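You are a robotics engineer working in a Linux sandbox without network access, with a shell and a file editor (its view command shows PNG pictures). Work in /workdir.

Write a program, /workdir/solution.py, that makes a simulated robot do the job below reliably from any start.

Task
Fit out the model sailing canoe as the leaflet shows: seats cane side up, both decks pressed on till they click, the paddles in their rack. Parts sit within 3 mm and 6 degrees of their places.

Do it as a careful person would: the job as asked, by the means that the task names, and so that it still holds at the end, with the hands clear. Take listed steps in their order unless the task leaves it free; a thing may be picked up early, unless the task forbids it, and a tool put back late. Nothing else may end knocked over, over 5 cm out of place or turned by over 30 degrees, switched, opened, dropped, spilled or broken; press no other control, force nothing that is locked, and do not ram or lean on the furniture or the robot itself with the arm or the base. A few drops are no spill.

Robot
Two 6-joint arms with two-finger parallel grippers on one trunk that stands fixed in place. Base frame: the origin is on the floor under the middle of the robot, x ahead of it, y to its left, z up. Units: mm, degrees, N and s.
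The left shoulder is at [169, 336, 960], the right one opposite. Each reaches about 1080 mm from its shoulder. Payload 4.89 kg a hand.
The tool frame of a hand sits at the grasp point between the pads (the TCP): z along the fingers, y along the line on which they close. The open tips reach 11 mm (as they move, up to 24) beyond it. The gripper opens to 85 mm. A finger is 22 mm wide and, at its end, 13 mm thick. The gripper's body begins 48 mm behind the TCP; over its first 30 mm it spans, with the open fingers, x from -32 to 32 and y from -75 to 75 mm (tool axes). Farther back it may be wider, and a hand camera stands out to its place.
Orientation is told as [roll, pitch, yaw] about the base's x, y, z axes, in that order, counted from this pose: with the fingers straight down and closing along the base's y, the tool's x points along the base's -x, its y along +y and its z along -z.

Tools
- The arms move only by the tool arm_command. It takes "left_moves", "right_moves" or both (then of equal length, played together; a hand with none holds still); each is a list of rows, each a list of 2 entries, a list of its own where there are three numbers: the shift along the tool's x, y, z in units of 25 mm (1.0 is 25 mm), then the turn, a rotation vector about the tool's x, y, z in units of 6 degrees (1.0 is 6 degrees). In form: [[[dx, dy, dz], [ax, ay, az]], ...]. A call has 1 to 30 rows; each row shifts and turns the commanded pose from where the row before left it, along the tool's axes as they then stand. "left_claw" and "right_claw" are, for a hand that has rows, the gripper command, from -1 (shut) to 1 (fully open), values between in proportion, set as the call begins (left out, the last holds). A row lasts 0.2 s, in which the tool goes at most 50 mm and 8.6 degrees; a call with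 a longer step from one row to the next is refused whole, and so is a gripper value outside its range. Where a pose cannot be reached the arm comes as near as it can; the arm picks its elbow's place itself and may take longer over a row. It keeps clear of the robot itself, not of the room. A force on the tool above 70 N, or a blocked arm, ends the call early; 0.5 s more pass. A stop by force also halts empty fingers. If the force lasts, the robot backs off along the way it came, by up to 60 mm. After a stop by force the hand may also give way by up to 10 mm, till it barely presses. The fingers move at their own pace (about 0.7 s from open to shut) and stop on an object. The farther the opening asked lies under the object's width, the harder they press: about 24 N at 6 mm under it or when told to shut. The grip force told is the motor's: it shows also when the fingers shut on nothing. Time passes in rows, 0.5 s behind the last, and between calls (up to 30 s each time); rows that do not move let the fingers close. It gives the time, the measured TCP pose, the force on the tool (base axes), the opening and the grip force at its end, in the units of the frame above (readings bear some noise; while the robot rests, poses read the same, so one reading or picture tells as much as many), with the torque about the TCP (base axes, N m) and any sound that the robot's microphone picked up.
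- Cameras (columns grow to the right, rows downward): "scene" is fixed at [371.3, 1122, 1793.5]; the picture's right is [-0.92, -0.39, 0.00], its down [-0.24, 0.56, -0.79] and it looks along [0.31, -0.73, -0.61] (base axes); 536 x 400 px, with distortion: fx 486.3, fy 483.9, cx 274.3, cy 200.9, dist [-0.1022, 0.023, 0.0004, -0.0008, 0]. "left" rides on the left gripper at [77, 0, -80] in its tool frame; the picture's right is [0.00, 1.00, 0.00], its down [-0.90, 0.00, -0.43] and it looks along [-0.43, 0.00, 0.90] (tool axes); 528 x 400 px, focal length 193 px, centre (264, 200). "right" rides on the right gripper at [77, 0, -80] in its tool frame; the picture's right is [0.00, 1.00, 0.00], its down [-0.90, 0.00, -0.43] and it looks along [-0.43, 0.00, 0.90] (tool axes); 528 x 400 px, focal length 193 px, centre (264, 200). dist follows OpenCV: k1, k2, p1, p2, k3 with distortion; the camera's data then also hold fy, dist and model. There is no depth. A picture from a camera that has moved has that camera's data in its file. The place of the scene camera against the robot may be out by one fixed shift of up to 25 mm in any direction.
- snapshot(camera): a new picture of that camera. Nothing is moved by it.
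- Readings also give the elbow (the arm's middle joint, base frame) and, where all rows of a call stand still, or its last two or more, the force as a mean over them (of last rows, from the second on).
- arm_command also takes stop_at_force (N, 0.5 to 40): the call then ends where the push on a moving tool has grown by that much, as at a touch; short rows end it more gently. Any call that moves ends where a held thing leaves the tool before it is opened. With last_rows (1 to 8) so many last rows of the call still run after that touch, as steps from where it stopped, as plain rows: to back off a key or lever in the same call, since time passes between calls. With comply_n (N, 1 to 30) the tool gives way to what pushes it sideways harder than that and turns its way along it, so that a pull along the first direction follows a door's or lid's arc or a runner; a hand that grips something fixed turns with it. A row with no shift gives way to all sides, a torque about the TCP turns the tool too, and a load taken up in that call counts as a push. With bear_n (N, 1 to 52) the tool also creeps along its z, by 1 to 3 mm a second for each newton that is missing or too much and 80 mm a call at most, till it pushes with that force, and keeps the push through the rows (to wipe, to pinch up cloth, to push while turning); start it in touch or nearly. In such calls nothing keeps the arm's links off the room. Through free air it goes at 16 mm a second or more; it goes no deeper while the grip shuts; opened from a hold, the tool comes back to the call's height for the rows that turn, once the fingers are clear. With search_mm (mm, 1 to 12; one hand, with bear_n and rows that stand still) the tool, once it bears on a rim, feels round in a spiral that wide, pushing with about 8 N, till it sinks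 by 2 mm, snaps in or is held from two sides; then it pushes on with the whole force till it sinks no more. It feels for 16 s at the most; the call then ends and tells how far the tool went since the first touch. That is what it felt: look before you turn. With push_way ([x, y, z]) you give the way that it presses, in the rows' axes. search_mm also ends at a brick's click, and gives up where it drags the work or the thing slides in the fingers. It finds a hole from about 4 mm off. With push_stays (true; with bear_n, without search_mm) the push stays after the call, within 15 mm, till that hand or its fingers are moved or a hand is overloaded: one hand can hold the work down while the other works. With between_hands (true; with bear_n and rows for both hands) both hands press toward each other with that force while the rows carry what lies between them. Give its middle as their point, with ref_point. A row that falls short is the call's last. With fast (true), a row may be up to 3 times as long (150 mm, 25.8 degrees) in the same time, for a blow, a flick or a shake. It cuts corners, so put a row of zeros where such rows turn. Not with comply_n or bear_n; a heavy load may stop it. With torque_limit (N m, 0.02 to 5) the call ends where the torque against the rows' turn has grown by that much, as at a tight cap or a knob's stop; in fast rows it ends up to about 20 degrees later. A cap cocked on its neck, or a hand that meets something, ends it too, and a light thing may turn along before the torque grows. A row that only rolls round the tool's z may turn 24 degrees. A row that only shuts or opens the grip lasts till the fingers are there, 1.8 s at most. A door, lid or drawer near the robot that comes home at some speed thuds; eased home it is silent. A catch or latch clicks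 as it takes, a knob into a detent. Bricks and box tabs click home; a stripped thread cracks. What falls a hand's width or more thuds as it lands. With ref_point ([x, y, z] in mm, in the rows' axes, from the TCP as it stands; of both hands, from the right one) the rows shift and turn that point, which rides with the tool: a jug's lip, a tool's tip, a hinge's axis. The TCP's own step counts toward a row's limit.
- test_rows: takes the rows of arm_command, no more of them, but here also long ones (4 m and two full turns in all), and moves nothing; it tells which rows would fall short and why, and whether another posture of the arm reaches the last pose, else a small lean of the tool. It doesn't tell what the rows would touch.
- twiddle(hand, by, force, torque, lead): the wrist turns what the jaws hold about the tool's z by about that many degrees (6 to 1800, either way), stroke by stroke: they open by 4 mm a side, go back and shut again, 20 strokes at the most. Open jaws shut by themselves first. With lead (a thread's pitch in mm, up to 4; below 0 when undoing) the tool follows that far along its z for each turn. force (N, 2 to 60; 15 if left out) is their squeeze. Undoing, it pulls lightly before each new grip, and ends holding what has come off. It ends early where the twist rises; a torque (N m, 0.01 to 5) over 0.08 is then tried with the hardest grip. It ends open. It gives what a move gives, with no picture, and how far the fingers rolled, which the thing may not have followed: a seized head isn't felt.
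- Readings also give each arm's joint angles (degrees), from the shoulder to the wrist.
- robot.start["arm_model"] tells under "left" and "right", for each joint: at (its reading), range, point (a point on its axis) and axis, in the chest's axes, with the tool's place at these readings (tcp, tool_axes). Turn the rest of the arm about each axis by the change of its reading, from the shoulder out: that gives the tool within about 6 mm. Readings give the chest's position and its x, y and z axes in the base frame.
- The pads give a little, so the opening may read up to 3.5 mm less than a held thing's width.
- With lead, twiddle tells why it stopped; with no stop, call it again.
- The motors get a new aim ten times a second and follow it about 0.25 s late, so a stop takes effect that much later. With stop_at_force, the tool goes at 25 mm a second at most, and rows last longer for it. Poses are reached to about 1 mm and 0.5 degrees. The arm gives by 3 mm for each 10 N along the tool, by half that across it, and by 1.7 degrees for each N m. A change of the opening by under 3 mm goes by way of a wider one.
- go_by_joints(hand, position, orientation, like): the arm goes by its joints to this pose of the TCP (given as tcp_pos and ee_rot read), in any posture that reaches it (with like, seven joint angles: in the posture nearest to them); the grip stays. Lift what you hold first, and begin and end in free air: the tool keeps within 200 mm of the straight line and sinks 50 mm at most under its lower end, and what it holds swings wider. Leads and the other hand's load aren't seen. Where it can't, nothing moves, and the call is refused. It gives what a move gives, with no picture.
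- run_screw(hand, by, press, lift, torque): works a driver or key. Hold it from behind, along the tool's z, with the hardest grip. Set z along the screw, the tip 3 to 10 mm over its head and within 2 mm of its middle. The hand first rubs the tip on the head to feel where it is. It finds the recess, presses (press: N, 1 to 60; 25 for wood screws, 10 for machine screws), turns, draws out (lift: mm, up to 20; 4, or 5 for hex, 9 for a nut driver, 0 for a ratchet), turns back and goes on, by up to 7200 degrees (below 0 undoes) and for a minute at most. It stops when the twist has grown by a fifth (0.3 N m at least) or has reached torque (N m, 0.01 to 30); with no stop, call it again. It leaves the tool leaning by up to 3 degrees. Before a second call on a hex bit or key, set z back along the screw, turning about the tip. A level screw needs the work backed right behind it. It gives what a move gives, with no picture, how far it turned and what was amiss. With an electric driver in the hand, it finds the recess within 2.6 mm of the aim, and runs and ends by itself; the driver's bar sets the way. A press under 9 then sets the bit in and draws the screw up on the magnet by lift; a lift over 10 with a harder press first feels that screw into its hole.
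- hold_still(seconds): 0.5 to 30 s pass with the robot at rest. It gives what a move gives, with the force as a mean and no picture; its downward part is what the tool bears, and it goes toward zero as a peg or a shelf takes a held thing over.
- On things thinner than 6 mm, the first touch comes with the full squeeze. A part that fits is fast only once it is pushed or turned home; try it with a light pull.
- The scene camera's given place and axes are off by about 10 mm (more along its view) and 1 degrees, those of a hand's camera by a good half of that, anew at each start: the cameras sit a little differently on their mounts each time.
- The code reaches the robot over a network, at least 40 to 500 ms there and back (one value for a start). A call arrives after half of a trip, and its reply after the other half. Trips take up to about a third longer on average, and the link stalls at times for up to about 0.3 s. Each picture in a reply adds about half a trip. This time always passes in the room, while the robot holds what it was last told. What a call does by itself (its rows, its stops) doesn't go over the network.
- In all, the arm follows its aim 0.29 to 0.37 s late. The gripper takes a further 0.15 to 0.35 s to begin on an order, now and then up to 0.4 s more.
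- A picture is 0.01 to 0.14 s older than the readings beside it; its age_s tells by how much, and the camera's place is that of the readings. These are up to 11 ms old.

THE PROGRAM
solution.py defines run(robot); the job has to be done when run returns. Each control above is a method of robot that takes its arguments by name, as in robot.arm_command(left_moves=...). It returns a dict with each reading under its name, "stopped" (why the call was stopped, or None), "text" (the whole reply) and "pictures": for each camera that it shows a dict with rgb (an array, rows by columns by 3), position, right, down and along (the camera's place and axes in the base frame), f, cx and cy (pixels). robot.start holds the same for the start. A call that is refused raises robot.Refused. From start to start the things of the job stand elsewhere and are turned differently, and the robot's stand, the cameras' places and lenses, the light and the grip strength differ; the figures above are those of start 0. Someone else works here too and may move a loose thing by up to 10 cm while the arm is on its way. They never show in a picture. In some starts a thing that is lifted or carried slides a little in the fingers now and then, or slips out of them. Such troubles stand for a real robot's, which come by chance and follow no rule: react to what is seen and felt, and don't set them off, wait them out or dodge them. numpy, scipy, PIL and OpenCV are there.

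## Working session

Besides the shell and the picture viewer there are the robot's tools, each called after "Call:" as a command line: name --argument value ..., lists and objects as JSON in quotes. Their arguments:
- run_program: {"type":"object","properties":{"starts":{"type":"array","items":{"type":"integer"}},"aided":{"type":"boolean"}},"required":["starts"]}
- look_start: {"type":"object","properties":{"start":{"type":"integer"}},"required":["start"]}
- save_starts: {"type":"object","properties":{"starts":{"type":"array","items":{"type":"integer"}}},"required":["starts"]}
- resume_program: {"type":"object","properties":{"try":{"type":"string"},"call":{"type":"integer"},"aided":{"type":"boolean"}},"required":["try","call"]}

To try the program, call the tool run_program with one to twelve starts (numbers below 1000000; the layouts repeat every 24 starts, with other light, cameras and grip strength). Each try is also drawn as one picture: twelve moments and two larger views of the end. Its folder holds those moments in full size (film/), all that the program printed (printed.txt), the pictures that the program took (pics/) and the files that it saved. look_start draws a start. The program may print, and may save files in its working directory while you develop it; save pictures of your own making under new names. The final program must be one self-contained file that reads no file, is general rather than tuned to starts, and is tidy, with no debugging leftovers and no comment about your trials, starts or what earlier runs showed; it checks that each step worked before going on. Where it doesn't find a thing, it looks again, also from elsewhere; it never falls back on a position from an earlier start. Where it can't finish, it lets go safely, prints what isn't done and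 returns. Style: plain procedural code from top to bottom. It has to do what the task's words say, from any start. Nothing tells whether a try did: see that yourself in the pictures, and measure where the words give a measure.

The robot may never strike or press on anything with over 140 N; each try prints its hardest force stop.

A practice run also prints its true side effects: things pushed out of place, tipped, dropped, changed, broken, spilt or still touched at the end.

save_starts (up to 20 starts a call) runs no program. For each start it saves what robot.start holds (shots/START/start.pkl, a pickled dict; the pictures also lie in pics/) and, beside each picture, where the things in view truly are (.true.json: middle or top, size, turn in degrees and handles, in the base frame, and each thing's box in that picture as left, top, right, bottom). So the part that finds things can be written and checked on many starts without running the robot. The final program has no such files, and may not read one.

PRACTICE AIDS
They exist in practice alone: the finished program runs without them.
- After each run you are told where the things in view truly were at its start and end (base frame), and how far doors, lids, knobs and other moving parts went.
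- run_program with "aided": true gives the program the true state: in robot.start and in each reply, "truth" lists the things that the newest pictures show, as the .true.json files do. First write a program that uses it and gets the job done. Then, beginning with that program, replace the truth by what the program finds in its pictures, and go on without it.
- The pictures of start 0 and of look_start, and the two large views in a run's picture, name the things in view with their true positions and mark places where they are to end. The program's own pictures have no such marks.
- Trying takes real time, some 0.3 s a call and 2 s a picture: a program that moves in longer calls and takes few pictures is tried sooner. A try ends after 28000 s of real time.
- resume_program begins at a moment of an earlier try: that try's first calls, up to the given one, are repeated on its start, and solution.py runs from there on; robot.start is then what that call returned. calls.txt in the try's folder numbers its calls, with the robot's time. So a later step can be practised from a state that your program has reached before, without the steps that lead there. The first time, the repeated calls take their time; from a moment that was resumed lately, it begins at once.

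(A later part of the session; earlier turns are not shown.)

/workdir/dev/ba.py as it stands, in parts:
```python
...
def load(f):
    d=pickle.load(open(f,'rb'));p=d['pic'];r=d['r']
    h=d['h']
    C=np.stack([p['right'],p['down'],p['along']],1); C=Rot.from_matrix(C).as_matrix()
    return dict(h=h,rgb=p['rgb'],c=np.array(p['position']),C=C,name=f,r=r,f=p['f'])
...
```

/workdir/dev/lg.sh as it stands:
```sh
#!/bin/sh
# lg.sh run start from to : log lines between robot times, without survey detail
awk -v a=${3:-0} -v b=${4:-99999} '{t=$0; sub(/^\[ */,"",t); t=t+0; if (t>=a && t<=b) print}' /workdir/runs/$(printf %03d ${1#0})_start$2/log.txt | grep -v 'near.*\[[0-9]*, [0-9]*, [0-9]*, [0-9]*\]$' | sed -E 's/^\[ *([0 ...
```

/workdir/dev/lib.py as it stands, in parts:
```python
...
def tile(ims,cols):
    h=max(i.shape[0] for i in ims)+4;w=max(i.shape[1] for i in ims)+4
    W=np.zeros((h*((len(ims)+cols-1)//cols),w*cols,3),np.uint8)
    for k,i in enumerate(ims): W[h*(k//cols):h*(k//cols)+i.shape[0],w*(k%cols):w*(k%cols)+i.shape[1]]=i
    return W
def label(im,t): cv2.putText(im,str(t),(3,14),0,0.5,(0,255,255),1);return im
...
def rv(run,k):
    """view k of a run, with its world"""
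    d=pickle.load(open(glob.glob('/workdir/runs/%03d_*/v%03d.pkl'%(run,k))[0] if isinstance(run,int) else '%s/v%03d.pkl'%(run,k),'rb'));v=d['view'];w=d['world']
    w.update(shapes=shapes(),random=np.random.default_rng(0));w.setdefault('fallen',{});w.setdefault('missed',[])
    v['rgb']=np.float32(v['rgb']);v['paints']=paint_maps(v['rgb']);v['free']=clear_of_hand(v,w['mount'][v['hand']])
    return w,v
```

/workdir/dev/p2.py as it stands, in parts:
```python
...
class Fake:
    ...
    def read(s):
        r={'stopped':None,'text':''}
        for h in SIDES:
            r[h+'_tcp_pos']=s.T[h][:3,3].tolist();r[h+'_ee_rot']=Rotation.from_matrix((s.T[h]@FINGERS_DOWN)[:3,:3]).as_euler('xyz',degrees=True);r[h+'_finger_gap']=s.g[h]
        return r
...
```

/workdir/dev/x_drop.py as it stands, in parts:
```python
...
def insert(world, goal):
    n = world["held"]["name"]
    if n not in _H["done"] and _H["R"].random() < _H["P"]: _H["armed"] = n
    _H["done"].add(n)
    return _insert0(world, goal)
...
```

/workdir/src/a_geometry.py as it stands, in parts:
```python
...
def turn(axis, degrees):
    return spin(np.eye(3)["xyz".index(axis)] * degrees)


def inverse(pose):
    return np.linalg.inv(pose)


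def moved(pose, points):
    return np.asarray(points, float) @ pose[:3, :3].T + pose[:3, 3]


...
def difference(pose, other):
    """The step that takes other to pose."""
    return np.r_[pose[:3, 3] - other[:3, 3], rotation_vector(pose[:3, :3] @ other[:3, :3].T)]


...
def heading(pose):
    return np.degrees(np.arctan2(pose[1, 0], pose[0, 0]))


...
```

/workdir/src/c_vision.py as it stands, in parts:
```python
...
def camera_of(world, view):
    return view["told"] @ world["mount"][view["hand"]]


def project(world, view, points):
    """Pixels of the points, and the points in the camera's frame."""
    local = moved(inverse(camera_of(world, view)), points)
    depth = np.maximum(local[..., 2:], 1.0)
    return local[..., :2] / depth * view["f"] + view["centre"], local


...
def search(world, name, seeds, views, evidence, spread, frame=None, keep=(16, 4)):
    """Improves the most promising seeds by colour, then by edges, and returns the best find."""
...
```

```bash
cd /workdir && W=170 dev/lg.sh 23 20 850 2040 | grep -v ' near ' | head -190
```

```text
852 p120] ** located mast thwart True (([877.6, -43.9, 744.6]), [-0.0, 0.01, 1.0]) truth [([878.0, -43.0, 744.0], -24.0, 0)]
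852 p120] plan mast thwart ('right', 'cost 0.7 w 20 open 32', ([876.5, -45.8, 767.7, 11. , -5.3, 66.3]), 'to', ([ 695.6, -158.2, 836.7, -0. , -12. , 0. ]), 'tip 0')
869 p123] grip share 0.91/447 change [-0.3 -0.4 0.4 -0.1 -0.1 0. ] met 0.75
869 p123] take mast thwart gap 19.8
874 p124] grip share 0.75/450 change [-0. 0.2 0. 0. 0.1 -0.1] met 0.69
874 p124] aim [ 0. 0.1 -0. 0. 0. 0. ]
877 p125] grip share 0.71/455 SLID [-0.3 0. -2.8 0. 0. -0. ] change [ 0.9 -0.2 2.6 -0.1 -0.1 -0. ] met 0.58
877 p125] aim [ 0.3 -0.1 0.1 0. -0. -0. ]
891 p125] bear 3 off [-0.1 0.1 2.9 0.2 -0.2 -0. ] F [0.43, -0.15, 3.12]
891 p126] ** not home share 0.73/465
896 p127] grip share 0.67/465 SLID [ 2.9 -0. -2.7 0. 0. 0. ] change [-2.7 -0. 3.1 0.1 0.1 0.1] met 0.42
896 p127] aim [ 0.2 -0.1 0. 0. 0. 0. ]
898 p128] grip share 0.82/423 change [ 0.3 -0. -0. 0. 0.1 0. ] met 0.43
898 p128] aim [ 0.1 -0.1 0. 0. -0. -0. ]
903 p128] bear 3 off [ 0.8 0.2 -0. 0.1 -0.1 -0.2] F [-0.09, 0.0, 1.56]
903 p129] home share 0.76/411
908 p129] insert
914 p131] seated mast thwart [-0.2 -0.2 2.3 -0. 4.6 -0.5] met 0.49 col 0.57 [129, 130]
914 p131] ** not in place mast thwart [-0.2 -0.2 2.3 -0. 4.6 -0.5]
948 p139] hull True (([697.6, -40.2, 740.7]), (0.02)) [([ 2.3, 3.4, 5.2, 0.3, 0.8, -0.5]), ([ 3.9, -3. , 6.9, 0.3, 0.7, -0.3])]
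948 p139] survey: missing []
985 p142] seated mast thwart [-0.2 -0.1 3.5 -0. 4.8 -0.4] met 0.57 col 0.47 [139, 140, 141]
985 p142] ** not in place mast thwart [-0.2 -0.1 3.5 -0. 4.8 -0.4]
985 p142] ** not in place mast thwart [-2.6 -0.1 3.6 -0.9 4.8 -0.3]
985 p142] plan mast thwart ('left', 'cost 0.6 w 20 open 32', ([ 694.7, -157.9, 837.7, -0.9, -7.2, -0.2]), 'to', ([ 695.6, -158.2, 833.9, -0. , -12. , 0. ]), 'tip 0')
1008 p145] grip share 0.73/488 change [-0.1 0.4 -0.1 -0.1 0.7 -0.3] met 0.57
1008 p145] take mast thwart gap 20.1
1010 p146] grip share 0.81/456 change [-0.1 0. -0.1 -0. 0.1 -0. ] met 0.56
1010 p146] aim [ 0.2 0.4 -0. -0. 0. 0. ]
1013 p147] grip share 0.77/477 change [ 0.1 -0.4 0. -0. 0. 0. ] met 0.52
1013 p147] aim [ 0.5 0.3 0.1 -0. 0. 0. ]
1023 p147] bear 3 off [-0. -0.1 5.4 -0.3 -0.2 0. ] F [0.04, 0.47, 2.84]
1023 p148] ** not home share 0.83/500
1027 p149] grip share 0.71/500 change [ 0.3 0.4 -0. -0. 0. -0. ] met 0.63
1027 p149] aim [ 0.1 0.4 -0. -0. 0. 0. ]
1030 p150] grip share 0.78/466 change [-0.1 -0.3 0.2 0.1 -0. -0.1] met 0.57
1030 p150] aim [ 0.2 0.4 -0.1 -0. 0. 0. ]
1043 p150] bear 3 off [ 1. -0. 5.6 0.2 0. 0.1] F [-0.17, 0.2, 3.06]
1043 p151] ** not home share 0.84/476
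1047 p152] grip share 0.71/476 change [ 0. -0.2 -0.2 -0. 0.1 0.1] met 0.67
1047 p152] aim [ 0.2 0.3 -0. -0. 0. 0. ]
1050 p153] grip share 0.75/465 change [-0. 0.5 0.1 -0. 0. -0.1] met 0.61
1050 p153] aim [ 0.1 0.6 -0.1 -0. 0. 0. ]
1059 p153] bear 3 off [-0.1 -0.2 5.2 -0.3 -0. 0.2] F [-0.65, 0.53, 3.16]
1059 p154] ** not home share 0.83/495
1064 p155] grip share 0.69/495 change [-0.2 -0.2 0.3 0. -0. 0.1] met 0.68
1064 p155] aim [ 0.2 0.5 -0.1 -0. 0. 0.1]
1067 p156] grip share 0.76/455 change [ 0. -0.2 -0.2 0. 0. -0. ] met 0.61
1067 p156] aim [ 0.2 0.4 -0. -0. 0. 0. ]
1074 p156] bear 3 off [-0.5 0.8 5.5 0.2 0.2 -0.3] F [0.27, 0.12, 2.91]
1074 p157] ** not home share 0.85/472
1079 p158] grip share 0.72/472 change [ 0. -0. -0.3 -0. 0. -0. ] met 0.66
1079 p158] aim [ 0.4 0.2 0.1 -0. 0. 0. ]
1082 p159] grip share 0.83/466 change [ 0. -0. 0.3 -0.1 -0.1 -0.1] met 0.58
1082 p159] aim [ 0.2 0.3 -0. -0. 0. 0.1]
1093 p159] bear 3 off [ 0.1 -0.2 5.5 0.1 -0.1 -0.2] F [-0.12, 0.29, 2.94]
1093 p160] ** not home share 0.84/486
1098 p161] grip share 0.73/486 change [-0.1 0.1 -0.2 -0. 0. -0. ] met 0.70
1098 p161] aim [ 0.3 0.3 0. -0. 0. 0. ]
1100 p162] grip share 0.77/448 change [ 0.2 -0.1 0.1 0. 0. 0. ] met 0.54
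1100 p162] aim [ 0.3 0.2 0. -0. 0. 0. ]
1109 p162] bear 3 off [ 1.4 -0.5 5.6 0.1 -0. -0.2] F [-0.07, 0.13, 2.94]
1109 p163] ** not home share 0.87/480
1113 p164] grip share 0.74/480 change [-0.2 0.3 0.3 0. -0. 0.1] met 0.67
1113 p164] aim [-0. 0.5 -0.1 -0. 0. 0. ]
1116 p165] grip share 0.81/463 change [ 0.1 -0. -0.5 -0. -0. -0.1] met 0.61
1116 p165] aim [ 0.3 0.4 0. -0. 0. 0. ]
1128 p165] bear 3 off [-1.5 -0.8 5.6 0.1 -0.1 -0.2] F [-0.29, 0.1, 2.76]
1128 p166] ** not home share 0.89/489
1132 p167] grip share 0.72/489 change [0. 0.1 0.7 0. 0.1 0. ] met 0.68
1132 p167] aim [ 0.1 0.6 -0.1 -0. 0. 0.1]
1135 p168] grip share 0.80/454 change [ 0.2 -0.1 -0.2 0. 0. -0. ] met 0.57
1135 p168] aim [-0.1 0.6 -0.1 -0. 0. 0. ]
1143 p168] bear 3 off [ 0.6 0.7 5.2 -0.1 0. 0.3] F [0.24, 0.04, 2.94]
1143 p169] ** not home share 0.85/480
1147 p170] grip share 0.74/480 change [-0. -0.1 -0.3 0. -0. 0. ] met 0.67
1147 p170] aim [ 0.1 0.4 -0. -0. 0. 0. ]
1150 p171] grip share 0.79/450 change [-0.1 0.1 0.2 -0. -0. -0. ] met 0.63
1150 p171] aim [ 0.2 0.5 -0.1 -0. 0. 0. ]
1161 p171] bear 3 off [-0.9 -0.7 5.4 0.1 0.4 0.3] F [0.08, 0.38, 2.91]
1161 p172] ** not home share 0.83/480
1166 p173] grip share 0.72/480 change [-0.2 -0.4 -0.1 0. 0. -0. ] met 0.66
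1166 p173] aim [ 0.2 0.2 -0. -0. 0. 0. ]
1168 p174] grip share 0.81/449 change [ 0. 0.1 -0.1 -0. -0.1 0. ] met 0.58
1168 p174] aim [ 0.2 0.4 -0. -0. 0. 0. ]
1181 p174] bear 3 off [ 0.7 -1. 5.6 0.4 0. 0.3] F [0.06, 0.15, 2.78]
1181 p175] ** not home share 0.82/476
1185 p176] grip share 0.74/476 change [ 0. 0.4 0.3 -0.1 0. 0. ] met 0.69
1185 p176] aim [ 0.1 0.7 -0.1 -0. 0. 0.1]
1188 p177] grip share 0.79/458 change [ 0. -0.1 -0.2 0. -0. -0. ] met 0.59
1188 p177] aim [ 0.4 0.6 -0. -0. 0. 0. ]
1198 p177] bear 3 off [-0.6 1. 5.4 0. 0.4 0.3] F [0.16, -0.05, 2.99]
1198 p178] ** not home share 0.83/490
1203 p179] grip share 0.74/490 change [-0.2 -0.2 0.1 0. 0. -0. ] met 0.65
1203 p179] aim [ 0.4 0.4 0. -0. 0. 0. ]
1206 p180] grip share 0.82/455 change [ 0.2 -0.3 0.1 0.1 -0.1 0. ] met 0.53
1206 p180] aim [ 0.3 0.4 -0. -0. 0. 0.1]
1222 p180] bear 3 off [ 2.5 0.1 5.4 -0. -0.1 -0.3] F [-0.17, 0.33, 3.07]
1222 p181] ** not home share 0.88/470
1226 p182] grip share 0.74/470 change [-0. 0.4 -0.3 -0.1 0. -0. ] met 0.67
1226 p182] aim [ 0.3 0.5 0. -0. 0. 0. ]
1229 p183] grip share 0.79/466 change [-0.1 -0.2 0.3 0. 0. 0. ] met 0.58
1229 p183] aim [ 0.2 0.4 -0. -0. 0. 0.1]
1242 p183] bear 3 off [-3. 0. 5.6 -0.1 0.1 0.2] F [0.44, -0.05, 3.23]
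1242 p184] ** not home share 0.89/466
1246 p185] grip share 0.71/466 change [ 0.2 -0. -0.4 -0. 0. -0. ] met 0.67
1246 p185] aim [ 0.3 0.4 0. -0. 0. 0. ]
1249 p186] grip share 0.80/461 change [ 0.2 0.1 0.2 -0. -0. 0. ] met 0.55
1249 p186] aim [ 0.2 0.5 -0. -0. 0. 0. ]
1257 p186] bear 3 off [ 0.5 1.4 5.3 0. -0. -0.2] F [0.12, 0.03, 2.68]
1257 p187] ** not home share 0.86/468
1262 p188] grip share 0.77/468 change [-0.4 0.2 0. 0. 0. -0. ] met 0.66
1262 p188] aim [ 0.2 0.5 -0. -0. 0. 0.1]
1264 p189] grip share 0.82/467 change [ 0.1 0. -0. -0. -0. -0. ] met 0.56
1264 p189] aim [ 0.5 0.6 0. -0. 0. 0.1]
1276 p189] bear 3 off [ 0.1 -1.3 5.6 0. -0. -0.2] F [0.02, 0.17, 2.67]
1276 p190] ** not home share 0.82/481
1280 p191] grip share 0.76/481 change [ 0. -0.3 0.4 -0. -0. 0. ] met 0.64
1280 p191] aim [ 0.1 0.4 -0. -0. 0. 0. ]
1283 p192] grip share 0.81/463 change [-0.1 0.1 -0.2 -0. 0. -0. ] met 0.54
1283 p192] aim [ 0.2 0.3 -0. -0. 0. 0.1]
1292 p192] bear 3 off [ 1.8 0.8 5.5 0. -0. 0.3] F [-0.08, 0.06, 3.04]
1292 p193] ** not home share 0.91/466
1297 p194] grip share 0.76/466 change [0.2 0.3 0.2 0. 0. 0. ] met 0.65
1297 p194] aim [ 0. 0.7 -0.1 -0. 0. 0.1]
1300 p195] grip share 0.80/467 change [-0.2 -0.5 -0.3 -0. -0. 0. ] met 0.59
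1300 p195] aim [ 0.2 0.3 -0. -0. 0. 0.1]
1311 p195] bear 3 off [-1.2 -0.7 5.3 -0.1 0.1 -0.3] F [0.23, 0.26, 2.92]
1311 p196] ** not home share 0.89/477
1316 p197] grip share 0.75/477 change [ 0.2 -0. 0.1 0. -0. -0. ] met 0.67
1316 p197] aim [ 0.2 0.3 -0. -0. 0. 0. ]
1318 p198] grip share 0.81/459 change [-0.3 0.7 -0.1 -0. 0. 0. ] met 0.57
1318 p198] aim [ 0.4 0.4 0. -0. 0. 0. ]
1335 p198] bear 3 off [ 1.4 -1.1 5.4 0. -0. -0.2] F [0.04, 0.35, 2.86]
1335 p199] ** not home share 0.88/472
1339 p200] grip share 0.75/472 change [ 0.4 -0.2 0.3 -0. 0. -0. ] met 0.67
1339 p200] aim [ 0. 0.6 -0.1 -0. 0. 0. ]
1342 p201] grip share 0.79/469 change [-0.2 -0.5 -0.3 0. -0.1 0. ] met 0.57
1342 p201] aim [ 0.4 0.3 0. -0. 0. 0. ]
1356 p201] bear 3 off [-1.6 0.9 5.4 0. 0. 0.3] F [0.38, -0.08, 2.94]
1356 p202] ** not home share 0.87/463
1361 p203] grip share 0.74/463 change [-0.3 0.2 0.1 -0. 0. 0. ] met 0.67
1361 p203] aim [ 0.3 0.3 0. -0. 0. 0. ]
1364 p204] grip share 0.81/458 change [ 0.5 0.1 -0. 0. -0. -0. ] met 0.57
1364 p204] aim [ 0.2 0.5 -0.1 -0. 0. 0. ]
1384 p204] bear 3 off [ 3.1 0.3 5.5 0. -0.2 0.3] F [-0.17, 0.37, 3.03]
1384 p205] ** not home share 0.88/465
1389 p206] grip share 0.74/465 change [-0.5 -0.1 -0.1 -0. -0. -0. ] met 0.67
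1389 p206] aim [ 0.3 0.5 -0. -0. 0. 0. ]
1392 p207] grip share 0.79/459 change [ 0.1 -0.1 0.4 0. 0. 0. ] met 0.66
1392 p207] aim [ 0.2 0.5 -0.1 -0. 0. 0. ]
1400 p207] bear 3 off [-3.2 -0.3 5.4 0. 0. -0.3] F [0.13, 0.12, 2.85]
1400 p208] ** not home share 0.88/475
1403 p208] ** insert failed
1417 p208] set down [857.6 -40.2 744.7]
1447 p216] hull True (([697.6, -40.2, 740.7]), (0.02)) [([ 2.3, 3.4, 5.2, 0.3, 0.8, -0.5]), ([ 3.9, -3. , 6.9, 0.3, 0.7, -0.3])]
1447 p216] survey: missing []
1482 p219] plan mast thwart ('right', 'cost 0.6 w 20 open 32', ([857.1, -42.2, 766.1, -0.1, 0.4, -90.6]), 'to', ([ 697.7, -158.2, 835. , -0. , -0. , 0. ]), 'tip 0')
1494 p222] grip share 0.80/465 change [ 0.4 -0. 0.3 -0. 0.5 -0.3] met 0.75
1494 p222] take mast thwart gap 20.1
1502 p223] grip share 0.46/495 change [ 0.9 -0.7 0. -0.1 0.2 0. ] met 0.75
1502 p223] aim [ 0.1 -0.1 0. 0. -0. -0. ]
1505 p224] grip share 0.69/423 change [-0.4 0.3 0.1 0. -0. -0. ] met 0.66
1505 p224] aim [ 0.4 -0.1 0.1 0. 0. -0. ]
1523 p224] bear 3 off [ 0.1 -0.2 5. -0.2 0.1 0.3] F [-0.52, 0.36, 2.8]
1523 p225] ** not home share 0.79/462
1527 p226] grip share 0.64/462 change [ 0. -0.2 0.1 0. -0.1 -0. ] met 0.76
1527 p226] aim [ 0.4 -0.1 0.1 0. -0. -0. ]
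1530 p227] grip share 0.78/422 change [ 0.4 0.2 -0.1 -0. -0. 0. ] met 0.64
1530 p227] aim [ 0.2 0.1 0. 0. -0. -0. ]
1539 p227] bear 3 off [ 1.2 -0.3 5.1 0.1 -0.3 -0.3] F [-0.5, -0.15, 2.66]
1539 p228] ** not home share 0.87/444
1544 p229] grip share 0.68/444 change [-0.1 0.2 0. -0. 0. -0. ] met 0.73
1544 p229] aim [ 0.2 0.1 0. 0. 0. -0. ]
1546 p230] grip share 0.73/423 change [-0.2 -0.2 -0.1 -0. -0. -0. ] met 0.66
1546 p230] aim [ 0.5 0. 0.1 0. 0. -0. ]
1559 p230] bear 3 off [-0.6 0. 5. 0.1 -0. -0.1] F [-0.08, -0.08, 2.89]
1559 p231] ** not home share 0.84/444
1563 p232] grip share 0.69/444 change [ 0.2 -0.1 0.2 -0. -0. -0. ] met 0.74
1563 p232] aim [ 0.2 -0.1 0. 0. 0. -0. ]
1566 p233] grip share 0.74/444 change [-0.3 0.2 -0.3 0.1 0. 0. ] met 0.64
1566 p233] aim [ 0.4 -0. 0. 0. 0. 0. ]
1575 p233] bear 3 off [-0.2 0.4 4.9 0.1 -0. -0.1] F [-0.33, -0.44, 2.92]
1575 p234] ** not home share 0.84/448
1579 p235] grip share 0.68/448 change [ 0. 0.1 0.2 -0.1 0. 0. ] met 0.79
1579 p235] aim [ 0.2 -0.1 0. 0. -0. -0. ]
1582 p236] grip share 0.75/416 change [ 0. -0.5 -0.4 0. -0.1 -0. ] met 0.61
1582 p236] aim [ 0.5 -0.3 0.1 0. -0. -0. ]
1598 p236] bear 3 off [-0.1 -0.8 5.6 -0.2 0.3 0.4] F [-0.68, -0.06, 2.72]
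1598 p237] ** not home share 0.82/438
```

```bash
cd /workdir && W=170 dev/lg.sh 23 20 1598 2040 | grep -E 'bear|home|plan|seated|set down|take' | head -70; cat dev/v2.py; cat dev/lib.py
```

```text
1598 p236] bear 3 off [-0.1 -0.8 5.6 -0.2 0.3 0.4] F [-0.68, -0.06, 2.72]
1598 p237] ** not home share 0.82/438
1613 p239] bear 3 off [ 2.3 0.4 5.3 -0. -0.4 -0.1] F [-0.43, -0.08, 2.52]
1613 p240] ** not home share 0.89/456
1629 p242] bear 3 off [-1.5 -0.1 4.3 0.3 0.3 -0. ] F [0.17, -0.2, 2.89]
1629 p243] ** not home share 0.83/443
1645 p245] bear 3 off [ 0.7 1.2 5. -0.2 -0.1 -0.1] F [-0.29, -0.06, 2.71]
1645 p246] ** not home share 0.78/455
1662 p248] bear 3 off [-0.4 -1.1 5.1 -0.2 0. -0.1] F [-0.31, 0.23, 2.74]
1662 p249] ** not home share 0.87/453
1680 p251] bear 3 off [ 1. -1.1 5.2 0.2 -0.2 -0.2] F [-0.47, -0.29, 2.94]
1680 p252] ** not home share 0.89/441
1700 p254] bear 3 off [-0.4 1.3 5. 0.3 -0.1 -0.3] F [-0.22, -0.14, 2.93]
1700 p255] ** not home share 0.85/446
1718 p257] bear 3 off [ 2.2 -0.2 5.2 -0.3 -0.2 -0.1] F [-0.28, 0.16, 2.72]
1718 p258] ** not home share 0.82/447
1737 p260] bear 3 off [-2.4 0.2 5.3 0.3 0.1 -0.3] F [-0.13, 0.06, 2.85]
1737 p261] ** not home share 0.84/441
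1760 p263] bear 3 off [-0.3 1.5 4.9 -0.1 -0.1 -0.1] F [-0.27, 0.17, 2.81]
1760 p264] ** not home share 0.80/450
1782 p266] bear 3 off [ 0.3 -1.4 5.4 0.3 0.1 -0.2] F [-0.63, -0.14, 2.95]
1782 p267] ** not home share 0.84/433
1801 p269] bear 3 off [2.3 1. 5.5 0. 0.2 0.2] F [-0.29, -0.09, 3.04]
1801 p270] ** not home share 0.86/439
1829 p272] bear 3 off [-2.3 -1. 5.1 0. -0. 0.1] F [-0.22, -0.05, 3.27]
1829 p273] ** not home share 0.81/456
1850 p275] bear 3 off [ 2.2 -1.1 5.3 0.1 -0.1 0.1] F [-0.17, 0.09, 2.69]
1850 p276] ** not home share 0.85/439
1864 p278] bear 3 off [-1.6 0.9 5.4 -0.2 -0.1 -0.2] F [-0.09, -0.06, 2.72]
1864 p279] ** not home share 0.81/451
1891 p281] bear 3 off [ 3.4 -0.5 5.5 0.1 -0.1 0.3] F [-0.54, -0.1, 2.74]
1891 p282] ** not home share 0.84/443
1906 p284] bear 3 off [-2.7 0.2 5.1 -0.2 -0.1 -0.2] F [0.03, -0.17, 3.0]
1906 p285] ** not home share 0.81/472
1924 p285] set down [857.6 -40.2 744.7]
1988 p296] plan mast thwart ('right', 'cost 0.6 w 20 open 32', ([856.5, -39.8, 766.3, -0.1, 0.2, 89.5]), 'to', ([ 697.7, -158.2, 835. , -0. , -0. , 0. ]), 'tip 0')
2006 p299] take mast thwart gap 20.0
2020 p301] bear 3 off [ 0.3 -0.3 -0.3 0.1 -0.1 0. ] F [-0.24, -0.04, 1.25]
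2020 p302] home share 0.72/454
2031 p304] seated mast thwart [-0. -0.2 0.3 -0. 0.1 -0.3] met 0.64 col 0.60 [302, 303]
# v2.py run start k... : plain crops round the held part
from lib import *
d='/workdir/runs/%03d_start%s'%(int(sys.argv[1]),sys.argv[2]);ims=[];R=int(os.environ.get('R',110));S=int(os.environ.get('S',3));n=os.environ.get('N')
for k in map(int,sys.argv[3:]):
    w,v=rv(d,k);n=n or w['held']['name'];T=w['poses'][n]
    c=project(w,v,moved(T,w['shapes'][n]['middle']))[0]
    im=draw(w,v,{n:T} if os.environ.get('E') else {},S,None)
    ims.append(label(cv2.getRectSubPix(im,(R*S,R*S),(float(round(c[0]*S)+.5),float(round(c[1]*S)+.5))),k))
cv2.imwrite('/tmp/a.png',tile(ims,int(os.environ.get('C',3))))
import glob,pickle,sys,time,os
for _f in sorted(glob.glob('/workdir/src/[a-y]_*.py')): exec(compile(open(_f).read(),_f,'exec'))
np.set_printoptions(precision=2,suppress=True,linewidth=200)
def rpyT(p,r):
    T=np.eye(4);T[:3,:3]=Rotation.from_euler('xyz',r,degrees=True).as_matrix()@np.diag([-1.,1,-1]);T[:3,3]=p;return T
def loadv(f,world=None):
    d=pickle.load(open(f,'rb'));p=d['pic'];r=d['r'];h=d['h']
    told=np.eye(4);told[:3,:3]=Rotation.from_matrix(np.stack([p['right'],p['down'],p['along']],1)).as_matrix();told[:3,3]=p['position']
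    v=dict(hand=h,rgb=np.float32(p['rgb']),told=told,tool=rpyT(r[h+'_tcp_pos'],r[h+'_ee_rot']),gap=r[h+'_finger_gap'],f=p['f'],centre=np.array([p['cx']-.5,p['cy']-.5]),name=f,truth=d.get('truth'))
    v['paints']=paint_maps(v['rgb']);v['free']=clear_of_hand(v,world['mount'][h] if world else np.eye(4))
    return v
def draw(world,v,things,sc=2,crop=None,match=None):
    im=cv2.resize(np.uint8(v['rgb'])[...,::-1],None,fx=sc,fy=sc,interpolation=cv2.INTER_CUBIC)
    im=np.ascontiguousarray(im);allp=[]
    for n,T in things.items():
        e,o=visible_edges(world,v,n,T)
        px=project(world,v,moved(T,e[:,:3]))[0];allp.append(project(world,v,moved(T,world['shapes'][n]['corners']))[0])
        for (x,y),oo in zip((px+.5)*sc-.5,o): cv2.circle(im,(int(x*16),int(y*16)),10 if sc>2 else 4,(255,0,255) if oo else (255,255,0),-1,cv2.LINE_AA,4)
    if crop:
        c=(np.vstack(allp).min(0)+np.vstack(allp).max(0))/2 if isinstance(crop,int) else crop[1:]
        r=crop if isinstance(crop,int) else crop[0]
        im=cv2.getRectSubPix(im,(int(r*sc),int(r*sc)),(float(round(c[0]*sc)+.5),float(round(c[1]*sc)+.5)))
    return im
def tile(ims,cols):
    h=max(i.shape[0] for i in ims)+4;w=max(i.shape[1] for i in ims)+4
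    W=np.zeros((h*((len(ims)+cols-1)//cols),w*cols,3),np.uint8)
    for k,i in enumerate(ims): W[h*(k//cols):h*(k//cols)+i.shape[0],w*(k%cols):w*(k%cols)+i.shape[1]]=i
    return W
def label(im,t): cv2.putText(im,str(t),(3,14),0,0.5,(0,255,255),1);return im
def truth(s): return pickle.load(open('/workdir/data/%d/truth.pk'%s,'rb'))
def edge_report(recs,shape,groups=None):
    """recs: (edges, outline, offset, weight, lever in the model's frame). Prints how each edge should move."""
    e,o,off,w,lv=[np.concatenate([r[i] for r in recs]) for i in range(5)]
    ids=e[:,14].astype(int) if groups is None else groups(e)
    for k in np.unique(ids):
      for oo in (True,False):
        m=(ids==k)&(w>0.06)&(o==oo)
        if m.sum()<25: continue
        d=np.zeros(3)
        for sc in (1,.7,.5,.5):
            W=w[m]/(1+((off[m]-lv[m]@d)/sc)**2);A=lv[m].T*W
            d=np.linalg.solve(A@lv[m]+np.eye(3)*W.sum()*0.003,A@off[m])
        r=off[m]-lv[m]@d
        print(k,'out' if oo else 'cre','at',e[m,:3].mean(0).round(1),'n',m.sum(),'frac %.2f'%(m.sum()/((ids==k)&(o==oo)).sum()),'move',d,'bias %.2f mad %.2f w %.2f'%(np.median(off[m]),np.median(np.abs(r)),w[m].mean()))
TN={'short seat':'short seat','long seat':'long seat','yoke':'carrying yoke','mast thwart':'mast thwart','floor board':'floor board','bow deck':'bow deck','stern deck':'stern deck','rest':'parts rest','block':'parts block','leaflet':'canoe leaflet','hull':'canoe hull'}
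def true_poses(s):
    T=truth(s);P={}
    for n,k in TN.items():
        if k not in T: continue
        t=T[k];c=t['centre'];y=t['yaw']
        if n=='hull': P[n]=shift(c[0]-24,c[1],740)
        elif n in('rest','block'): P[n]=shift(c[0],c[1],740)@turn('z',y)
        elif n=='leaflet': P[n]=shift(c[0],c[1],740)@turn('z',y+90)
        elif 'deck' in n: P[n]=shift(c[0],c[1],c[2]-12)@turn('z',y+180*('stern' in n))@shift(-2)
        elif n=='floor board': P[n]=shift(*c)@turn('z',y)
        else: P[n]=shift(*c)@turn('z',y+90)
    if 'block' in P:
        for n,T_ in IN_BLOCK.items(): P[n]=P['block']@T_
    return P
_SH=None
def shapes():
    global _SH
    if _SH is None:
        key=hash_src=open('/workdir/src/a_geometry.py').read()+open('/workdir/src/b_models.py').read()
        try:
            k,_SH=pickle.load(open('/tmp/shapes.pkl','rb'));assert k==key
        except Exception:
            _SH=build_shapes();pickle.dump((key,_SH),open('/tmp/shapes.pkl','wb'))
    return _SH
def calworld(s):
    T,m=pickle.load(open('/workdir/dev/cal.pkl','rb'))[s]
    return dict(shapes=shapes(),poses={'hull':T},mount=m,random=np.random.default_rng(0),table=T[2,3],held=None,fitted=[],missed=[],fallen={},**{'put in':set()})
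def views(s,w,pat='s??'): return [loadv(f,w) for f in sorted(glob.glob('/workdir/data/%d/%s.pkl'%(s,pat)))]
def symdiff(n,A,B):
    c=[np.eye(4)]
    if n in PLANKS or n in('rest','block') or 'paddle' in n: c.append(turn('z',180))
    return min((apart(A@k,B) for k in c),key=lambda a:a[1])
def rv(run,k):
    """view k of a run, with its world"""
    d=pickle.load(open(glob.glob('/workdir/runs/%03d_*/v%03d.pkl'%(run,k))[0] if isinstance(run,int) else '%s/v%03d.pkl'%(run,k),'rb'));v=d['view'];w=d['world']
    w.update(shapes=shapes(),random=np.random.default_rng(0));w.setdefault('fallen',{});w.setdefault('missed',[])
    v['rgb']=np.float32(v['rgb']);v['paints']=paint_maps(v['rgb']);v['free']=clear_of_hand(v,w['mount'][v['hand']])
    return w,v
```

```bash
cd /workdir && python3 - <<'E'
import re,glob,collections
rows=collections.defaultdict(list)
for d in sorted(glob.glob('runs/02[0-3]_start*')):
    try: L=open(d+'/log.txt').read().split('\n')
    except: continue
    cur=None; seq=[]; hand=None
    for l in L:
        m=re.search(r"\] (?:\*\* )?take (?:failed )?(.*) gap",l)
        if m: cur=m.group(1); seq=[]
        m=re.search(r"plan .* \('(\w+)'",l)
        if m: hand=m.group(1)[0]
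        m=re.search(r"bear 3 off \[(.*?)\]",l)
        if m: seq.append([float(x) for x in m.group(1).split()][:3])
        if re.search(r"\] (\*\* )?insert",l) and seq:
            rows[cur].append((d[5:],hand,len(seq),'failed' not in l,seq))
for n,r in rows.items():
    print(n,len(r),collections.Counter(x[2] for x in r).most_common())
for x in rows['mast thwart']:
    print(x[0],x[1],x[2],x[3],x[4][-4:])
E
```

```text
floor board 23 [(1, 23)]
short seat 23 [(1, 21), (3, 1), (2, 1)]
yoke 23 [(1, 23)]
long seat 21 [(1, 21)]
mast thwart 23 [(1, 16), (2, 2), (21, 2), (5, 1), (3, 1), (7, 1)]
bow deck 19 [(1, 19)]
stern deck 19 [(1, 19)]
aft paddle 19 [(1, 19)]
fore paddle 19 [(1, 19)]
mast 19 [(1, 18), (2, 1)]
pennant 18 [(1, 14), (13, 2), (4, 1), (2, 1)]
020_start28 l 1 True [[0.4, 0.1, -0.6]]
020_start33 l 1 True [[-0.1, 0.0, -0.0]]
020_start37 l 1 True [[-0.2, -0.2, 0.2]]
021_start48 l 1 True [[0.0, -0.1, -0.6]]
021_start50 r 2 True [[0.9, 0.2, 4.5], [0.1, -0.2, -0.3]]
021_start60 l 1 True [[0.3, 0.1, 0.1]]
021_start62 r 1 True [[0.2, 0.0, -0.1]]
021_start65 l 1 True [[-0.4, 0.0, 0.4]]
021_start71 r 1 True [[0.3, -0.1, -0.2]]
022_start30 l 5 True [[1.2, 0.1, 5.4], [-0.6, -0.5, 4.6], [0.0, 0.5, 5.1], [0.1, -0.8, 0.6]]
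022_start39 l 1 True [[0.1, -0.5, -0.3]]
022_start40 l 1 True [[0.5, -0.2, -0.2]]
022_start41 l 1 True [[0.2, -0.1, -0.2]]
022_start42 l 1 False [[-0.2, -0.4, 5.5]]
022_start42 r 3 True [[0.7, 0.5, 4.4], [1.0, 0.2, 4.8], [-0.1, 0.1, 0.2]]
022_start44 r 1 True [[-0.0, -0.3, -0.5]]
022_start45 r 1 True [[0.1, -0.1, -0.2]]
023_start2 r 1 True [[0.3, -0.1, -0.1]]
023_start20 r 2 True [[-0.1, 0.1, 2.9], [0.8, 0.2, -0.0]]
023_start20 l 21 False [[1.4, -1.1, 5.4], [-1.6, 0.9, 5.4], [3.1, 0.3, 5.5], [-3.2, -0.3, 5.4]]
023_start20 r 21 False [[2.2, -1.1, 5.3], [-1.6, 0.9, 5.4], [3.4, -0.5, 5.5], [-2.7, 0.2, 5.1]]
023_start20 r 1 True [[0.3, -0.3, -0.3]]
023_start21 r 7 True [[-0.1, 0.8, 4.5], [-0.1, -0.6, 2.2], [2.1, 0.2, 2.6], [-1.4, -0.1, 1.3]]
```

```bash
cd /workdir/dev && export OMP_NUM_THREADS=1 OPENBLAS_NUM_THREADS=1 && N="mast thwart" R=120 S=4 C=3 python3 v2.py 23 20 129 147 224 300 302 122
```

```text
(no output)
```

View /tmp/a.png

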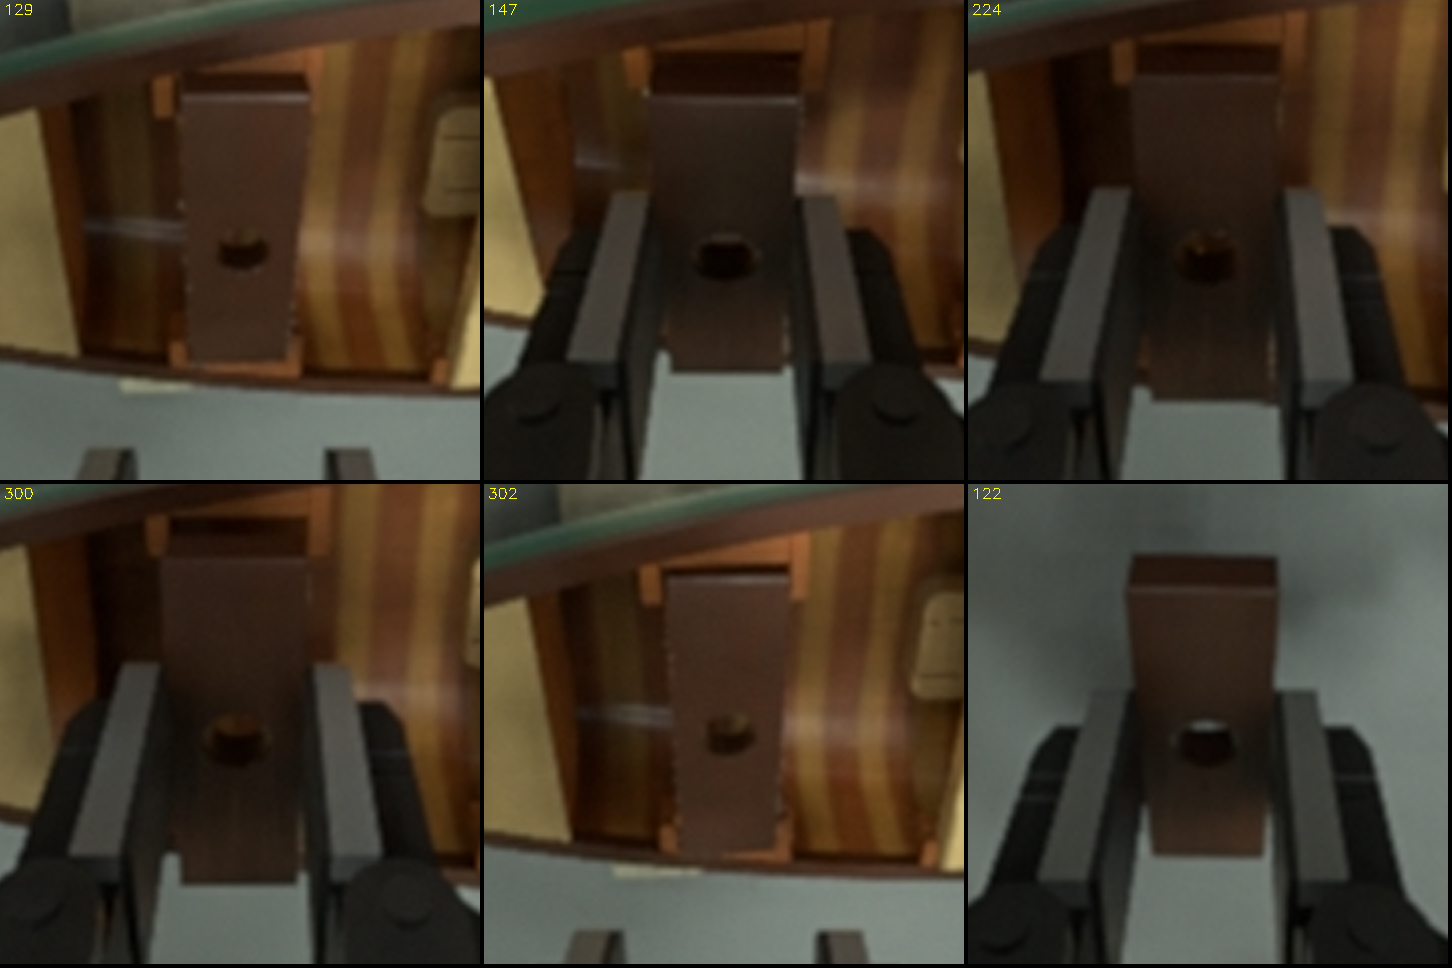

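```bash
cd /workdir && ls shots | tr '\n' ' '; ls shots/2 shots/2/pics 2>/dev/null; python3 - <<'E'
import re,glob,json,collections
def ty(s):
    for f in glob.glob('shots/%d/**/*.true.json'%(s%24),recursive=True):
        T=json.load(open(f)); T=T if isinstance(T,list) else T.get('things',T)
        for t in T:
            if t['name']=='mast thwart': return t.get('yaw',t.get('turn')),t.get('size')
for d in sorted(glob.glob('runs/02[0-2]_start*')):
    s=int(d.split('start')[1])
    try: L=open(d+'/log.txt').read().split('\n')
    except: continue
    out=[];on=False
    for l in L:
        if 'plan mast thwart (' in l:
            a=re.findall(r"array\(\[(.*?)\]\)",l); a=[[float(x) for x in y.split(',')] for y in a]
            out.append('rot %.0f to %s'%(a[1][5]-a[0][5],a[1][:2])); on=True
        if on and ('not home' in l): out.append('x')
        if on and ('   home' in l): out.append('OK'); on=False
    print(d,ty(s),out)
E
```

```text
0 1 10 11 12 13 14 15 16 17 18 19 2 20 21 22 23 3 4 5 6 7 8 9 shots/2:
pics
start.pkl

shots/2/pics:
000_left.json
000_left.png
000_left.true.json
000_right.json
000_right.png
000_right.true.json
000_scene.json
000_scene.png
000_scene.true.json
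runs/020_start28 (-7.0, [20.0, 61.0, 8.0]) ['rot 97 to [697.5, -108.0]', 'OK']
runs/020_start33 (-163.0, [20.0, 61.0, 8.0]) ['rot -108 to [698.3, -58.3]', 'OK']
runs/020_start36 (100.0, [20.0, 61.0, 8.0]) ['rot -10 to [695.5, -208.0]', 'rot -10 to [695.5, -208.0]', 'rot -10 to [695.5, -208.0]', 'rot -10 to [700.9, -208.0]', 'rot -10 to [695.5, -208.0]', 'rot -10 to [695.5, -208.0]', 'rot -10 to [695.5, -208.0]', 'rot -10 to [695.5, -208.0]']
runs/020_start37 (-132.0, [20.0, 61.0, 8.0]) ['rot 42 to [698.4, -108.6]', 'OK']
runs/021_start48 (172.0, [20.0, 61.0, 8.0]) ['rot -82 to [747.5, -108.2]', 'OK']
runs/021_start50 (-26.0, [20.0, 61.0, 8.0]) ['rot -64 to [697.6, -258.1]', 'rot -124 to [845.9, -159.6]', 'OK', 'rot 60 to [697.6, -258.1]', 'x', 'OK']
runs/021_start51 (55.0, [20.0, 61.0, 8.0]) []
runs/021_start60 (100.0, [20.0, 61.0, 8.0]) ['rot -10 to [707.2, -207.9]', 'OK']
runs/021_start62 (0.0, [20.0, 61.0, 8.0]) ['rot -90 to [703.6, -158.2]', 'rot -90 to [878.1, -36.5]', 'rot 0 to [703.6, -158.2]', 'OK']
runs/021_start64 (23.0, [20.0, 61.0, 8.0]) []
runs/021_start65 (169.0, [20.0, 61.0, 8.0]) ['rot -79 to [695.7, -58.2]', 'rot -49 to [877.5, 60.7]', 'rot -30 to [695.7, -58.2]', 'OK']
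runs/021_start71 (167.0, [20.0, 61.0, 8.0]) ['rot -77 to [692.9, -158.2]', 'OK']
runs/022_start30 (-101.0, [20.0, 61.0, 8.0]) ['rot 11 to [698.3, -158.0]', 'x', 'x', 'x', 'x', 'OK']
runs/022_start39 (11.0, [20.0, 61.0, 8.0]) ['rot 79 to [696.4, -208.1]', 'OK']
runs/022_start40 (23.0, [20.0, 61.0, 8.0]) ['rot 67 to [695.8, -158.0]', 'OK']
runs/022_start41 (169.0, [20.0, 61.0, 8.0]) ['rot -79 to [695.6, -57.8]', 'rot -49 to [877.4, 61.0]', 'rot -30 to [695.6, -57.8]', 'OK']
runs/022_start42 (-39.0, [20.0, 61.0, 8.0]) ['rot -44 to [676.6, -107.9]', 'x', 'rot 90 to [697.8, -107.9]', 'x', 'x', 'OK']
runs/022_start44 (-10.0, [20.0, 61.0, 8.0]) ['rot -80 to [696.0, -158.0]', 'rot -50 to [877.3, -38.2]', 'rot -30 to [696.0, -158.0]', 'OK']
runs/022_start45 (-78.0, [20.0, 61.0, 8.0]) ['rot -12 to [696.1, -108.3]', 'OK']
runs/022_start84 (100.0, [20.0, 61.0, 8.0]) []
```

```bash
cd /workdir/dev && export OMP_NUM_THREADS=1 OPENBLAS_NUM_THREADS=1 && cat > /tmp/q.py <<'E'
import sys; sys.path.insert(0,'/workdir/dev')
from lib import *
for k in (120,122,125,129,141,143,145,147,207,208,216,219,220,222,224,284,285,293,296,297,299,300,302):
    d=pickle.load(open('/workdir/runs/023_start20/v%03d.pkl'%k,'rb'));w=d['world'];T=w['poses'].get('mast thwart')
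    print(k, T is not None and (T[:3,3], round(heading(T),1), T[2,:3]), w['held'] and difference(w['held']['pose'],turn('x',180)), w['poses']['hull'][:3,3], heading(w['poses']['hull']))
E
python3 /tmp/q.py; grep END /workdir/runs/023_start20/log.txt | cut -c1-1500
```

```text
120 (array([877.59, -43.85, 744.65]), np.float64(-113.8), array([-0.  ,  0.01,  1.  ])) None [697.64 -40.2  740.67] 0.01993300931681065
122 (array([877.89, -44.23, 776.26]), np.float64(-113.7), array([-0.  ,  0.01,  1.  ])) [ 2.64  0.   23.4   0.   11.75  0.  ] [697.64 -40.2  740.67] 0.01993300931681065
125 (array([ 697.97, -158.09,  816.6 ]), np.float64(180.0), array([-0., -0.,  1.])) [ 3.15 -0.43 26.42 -0.12 11.67 -0.14] [697.64 -40.2  740.67] 0.01993300931681065
129 (array([ 698.63, -158.01,  813.7 ]), np.float64(179.9), array([-0., -0.,  1.])) None [697.64 -40.2  740.67] 0.01993300931681065
141 (array([ 695.55, -158.22,  816.23]), np.float64(-0.7), array([-0.11, -0.02,  0.99])) None [697.64 -40.2  740.67] 0.01993300931681065
143 (array([ 694.88, -157.49,  817.34]), np.float64(-0.6), array([-0.08, -0.02,  1.  ])) [   2.95    0.     20.35  -18.69   -0.   -179.03] [697.64 -40.2  740.67] 0.01993300931681065
145 (array([ 698.47, -158.11,  841.46]), np.float64(-0.1), array([0., 0., 1.])) [  2.84   0.43  20.21  19.74   0.08 178.61] [697.64 -40.2  740.67] 0.01993300931681065
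147 (array([ 698.23, -158.05,  819.19]), np.float64(0.1), array([ 0., -0.,  1.])) [  2.84   0.07  20.18  19.9    0.08 178.55] [697.64 -40.2  740.67] 0.01993300931681065
207 (array([ 694.66, -158.02,  819.01]), np.float64(-0.2), array([-0.,  0.,  1.])) [  2.64   0.01  20.62  19.9    0.11 178.39] [697.64 -40.2  740.67] 0.01993300931681065
208 (array([857.3 , -40.87, 746.12]), np.float64(-89.6), array([0., 0., 1.])) None [697.64 -40.2  740.67] 0.01993300931681065
216 (array([856.78, -42.14, 744.74]), np.float64(-90.6), array([ 0., -0.,  1.])) None [697.64 -40.2  740.67] 0.01993300931681065
219 (array([856.99, -42.28, 744.79]), np.float64(-90.6), array([ 0.  , -0.01,  1.  ])) None [697.64 -40.2  740.67] 0.01993300931681065
220 (array([856.88, -42.41, 745.18]), np.float64(-90.5), array([ 0.01, -0.01,  1.  ])) [  -0.46    0.     21.22    0.25   -0.   -180.  ] [697.64 -40.2  740.67] 0.01993300931681065
222 (array([ 699.29, -158.24,  841.41]), np.float64(-0.1), array([0., 0., 1.])) [ -0.04  -0.04  21.49   0.49   0.08 179.69] [697.64 -40.2  740.67] 0.01993300931681065
224 (array([ 698.09, -158.53,  818.79]), np.float64(0.3), array([-0., -0.,  1.])) [  0.52  -0.42  21.61   0.65   0.15 179.69] [697.64 -40.2  740.67] 0.01993300931681065
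284 (array([ 695.34, -158.03,  818.85]), np.float64(-0.2), array([ 0., -0.,  1.])) [  0.69  -0.42  21.45  -0.03   0.22 179.59] [697.64 -40.2  740.67] 0.01993300931681065
285 (array([857.22, -39.73, 745.25]), np.float64(89.9), array([-0.,  0.,  1.])) None [697.64 -40.2  740.67] 0.01993300931681065
293 (array([856.21, -39.61, 744.84]), np.float64(89.5), array([-0.,  0.,  1.])) None [697.64 -40.2  740.67] 0.01993300931681065
296 (array([856.45, -39.85, 744.97]), np.float64(89.5), array([-0.,  0.,  1.])) None [697.64 -40.2  740.67] 0.01993300931681065
297 (array([857.09, -39.79, 744.84]), np.float64(89.5), array([-0.  ,  0.01,  1.  ])) [  -0.7    -0.     21.55    0.46   -0.   -180.  ] [697.64 -40.2  740.67] 0.01993300931681065
299 (array([ 697.35, -158.35,  840.83]), np.float64(0.0), array([-0.,  0.,  1.])) [ -0.96   0.16  21.76  -1.12   0.12 179.66] [697.64 -40.2  740.67] 0.01993300931681065
300 (array([ 697.69, -158.4 ,  823.38]), np.float64(0.1), array([-0., -0.,  1.])) [ -1.09  -0.3   21.51  -1.14  -0.01 179.63] [697.64 -40.2  740.67] 0.01993300931681065
302 (array([ 698.32, -158.62,  813.47]), np.float64(0.0), array([0., 0., 1.])) None [697.64 -40.2  740.67] 0.01993300931681065
[3265 5262 p449] END {'long seat': [([698.0, -98.0, 813.0], -90.0, 0)], 'mast': [([480.0, -174.0, 3.0], 122.0, 90)], 'bow deck': [([698.0, -219.0, 826.0], -89.0, 0)], 'floor board': [([698.0, -39.0, 784.0], -90.0, 0)], 'carrying yoke': [([698.0, -41.0, 813.0], -90.0, 0)], 'mast thwart': [([698.0, -158.0, 813.0], -90.0, 0)], 'pennant': [([912.0, -475.0, 783.0], 98.0, 3)], 'stern deck': [([698.0, 139.0, 826.0], -89.0, 0)], 'parts rest': [([903.0, 263.0, 748.0], -88.0, 0)], 'short seat': [([698.0, 72.0, 813.0], 90.0, 0)], 'paddle': [([778.0, 8.0, 826.0], 90.0, 1), ([782.0, 72.0, 826.0], 90.0, 2)], 'canoe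 leaflet': [([1114.0, 46.0, 873.0], -92.0, 0)], 'canoe hull': [([722.0, -40.0, 789.0], -90.0, 0)], 'wooden square': [([880.0, -680.0, 748.0], -66.0, 0)], 'wooden triangle': [([804.0, -575.0, 748.0], -42.0, 0)], 'wooden circle': [([750.0, -690.0, 748.0], -90.0, 0)], 'parts block': [([897.0, -374.0, 751.0], -81.0, 0)], 'wooden oblong': [([880.0, -810.0, 748.0], -110.0, 0)]}
```

```bash
cd /workdir/dev && export OMP_NUM_THREADS=1 OPENBLAS_NUM_THREADS=1 && cat > o1.py <<'E'
# o1.py z run:start:k ... : hull-frame ortho of the mast thwart's pocket
from lib import *
z=float(sys.argv[1]);ims=[];S=8
X=np.arange(-42,42,1/S);Y=np.arange(-138,-98,1/S)
for a in sys.argv[2:]:
    r,s,k=map(int,a.split(':'));d='/workdir/runs/%03d_start%d'%(r,s)
    w,v=rv(d,k);w2,_=rv(d,30);w['mount']=w2['mount'];H=w2['poses']['hull']
    P=np.array([(x,y,z) for y in Y for x in X])
    px=project(w,v,moved(H,P))[0].reshape(len(Y),len(X),2).astype(np.float32)
    im=cv2.remap(np.uint8(np.clip(v['rgb']*1.5,0,255))[...,::-1].copy(),px[...,0],px[...,1],cv2.INTER_CUBIC)
    for x in(-30.5,30.5):
        for y in(-128,-108):
            cv2.drawMarker(im,(int((x+42)*S),int((y+138)*S)),(0,255,0),cv2.MARKER_CROSS,14,1)
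    ims.append(label(im,'%s %s'%(a,moved(inverse(H),camera_of(w,v)[:3,3]).round())))
cv2.imwrite('/tmp/a.png',tile(ims,2))
E
python3 o1.py 74 23:20:8 23:20:9 23:20:10 23:20:11 23:20:73 23:20:91 23:20:222 23:20:299
```

```text
(no output)
```

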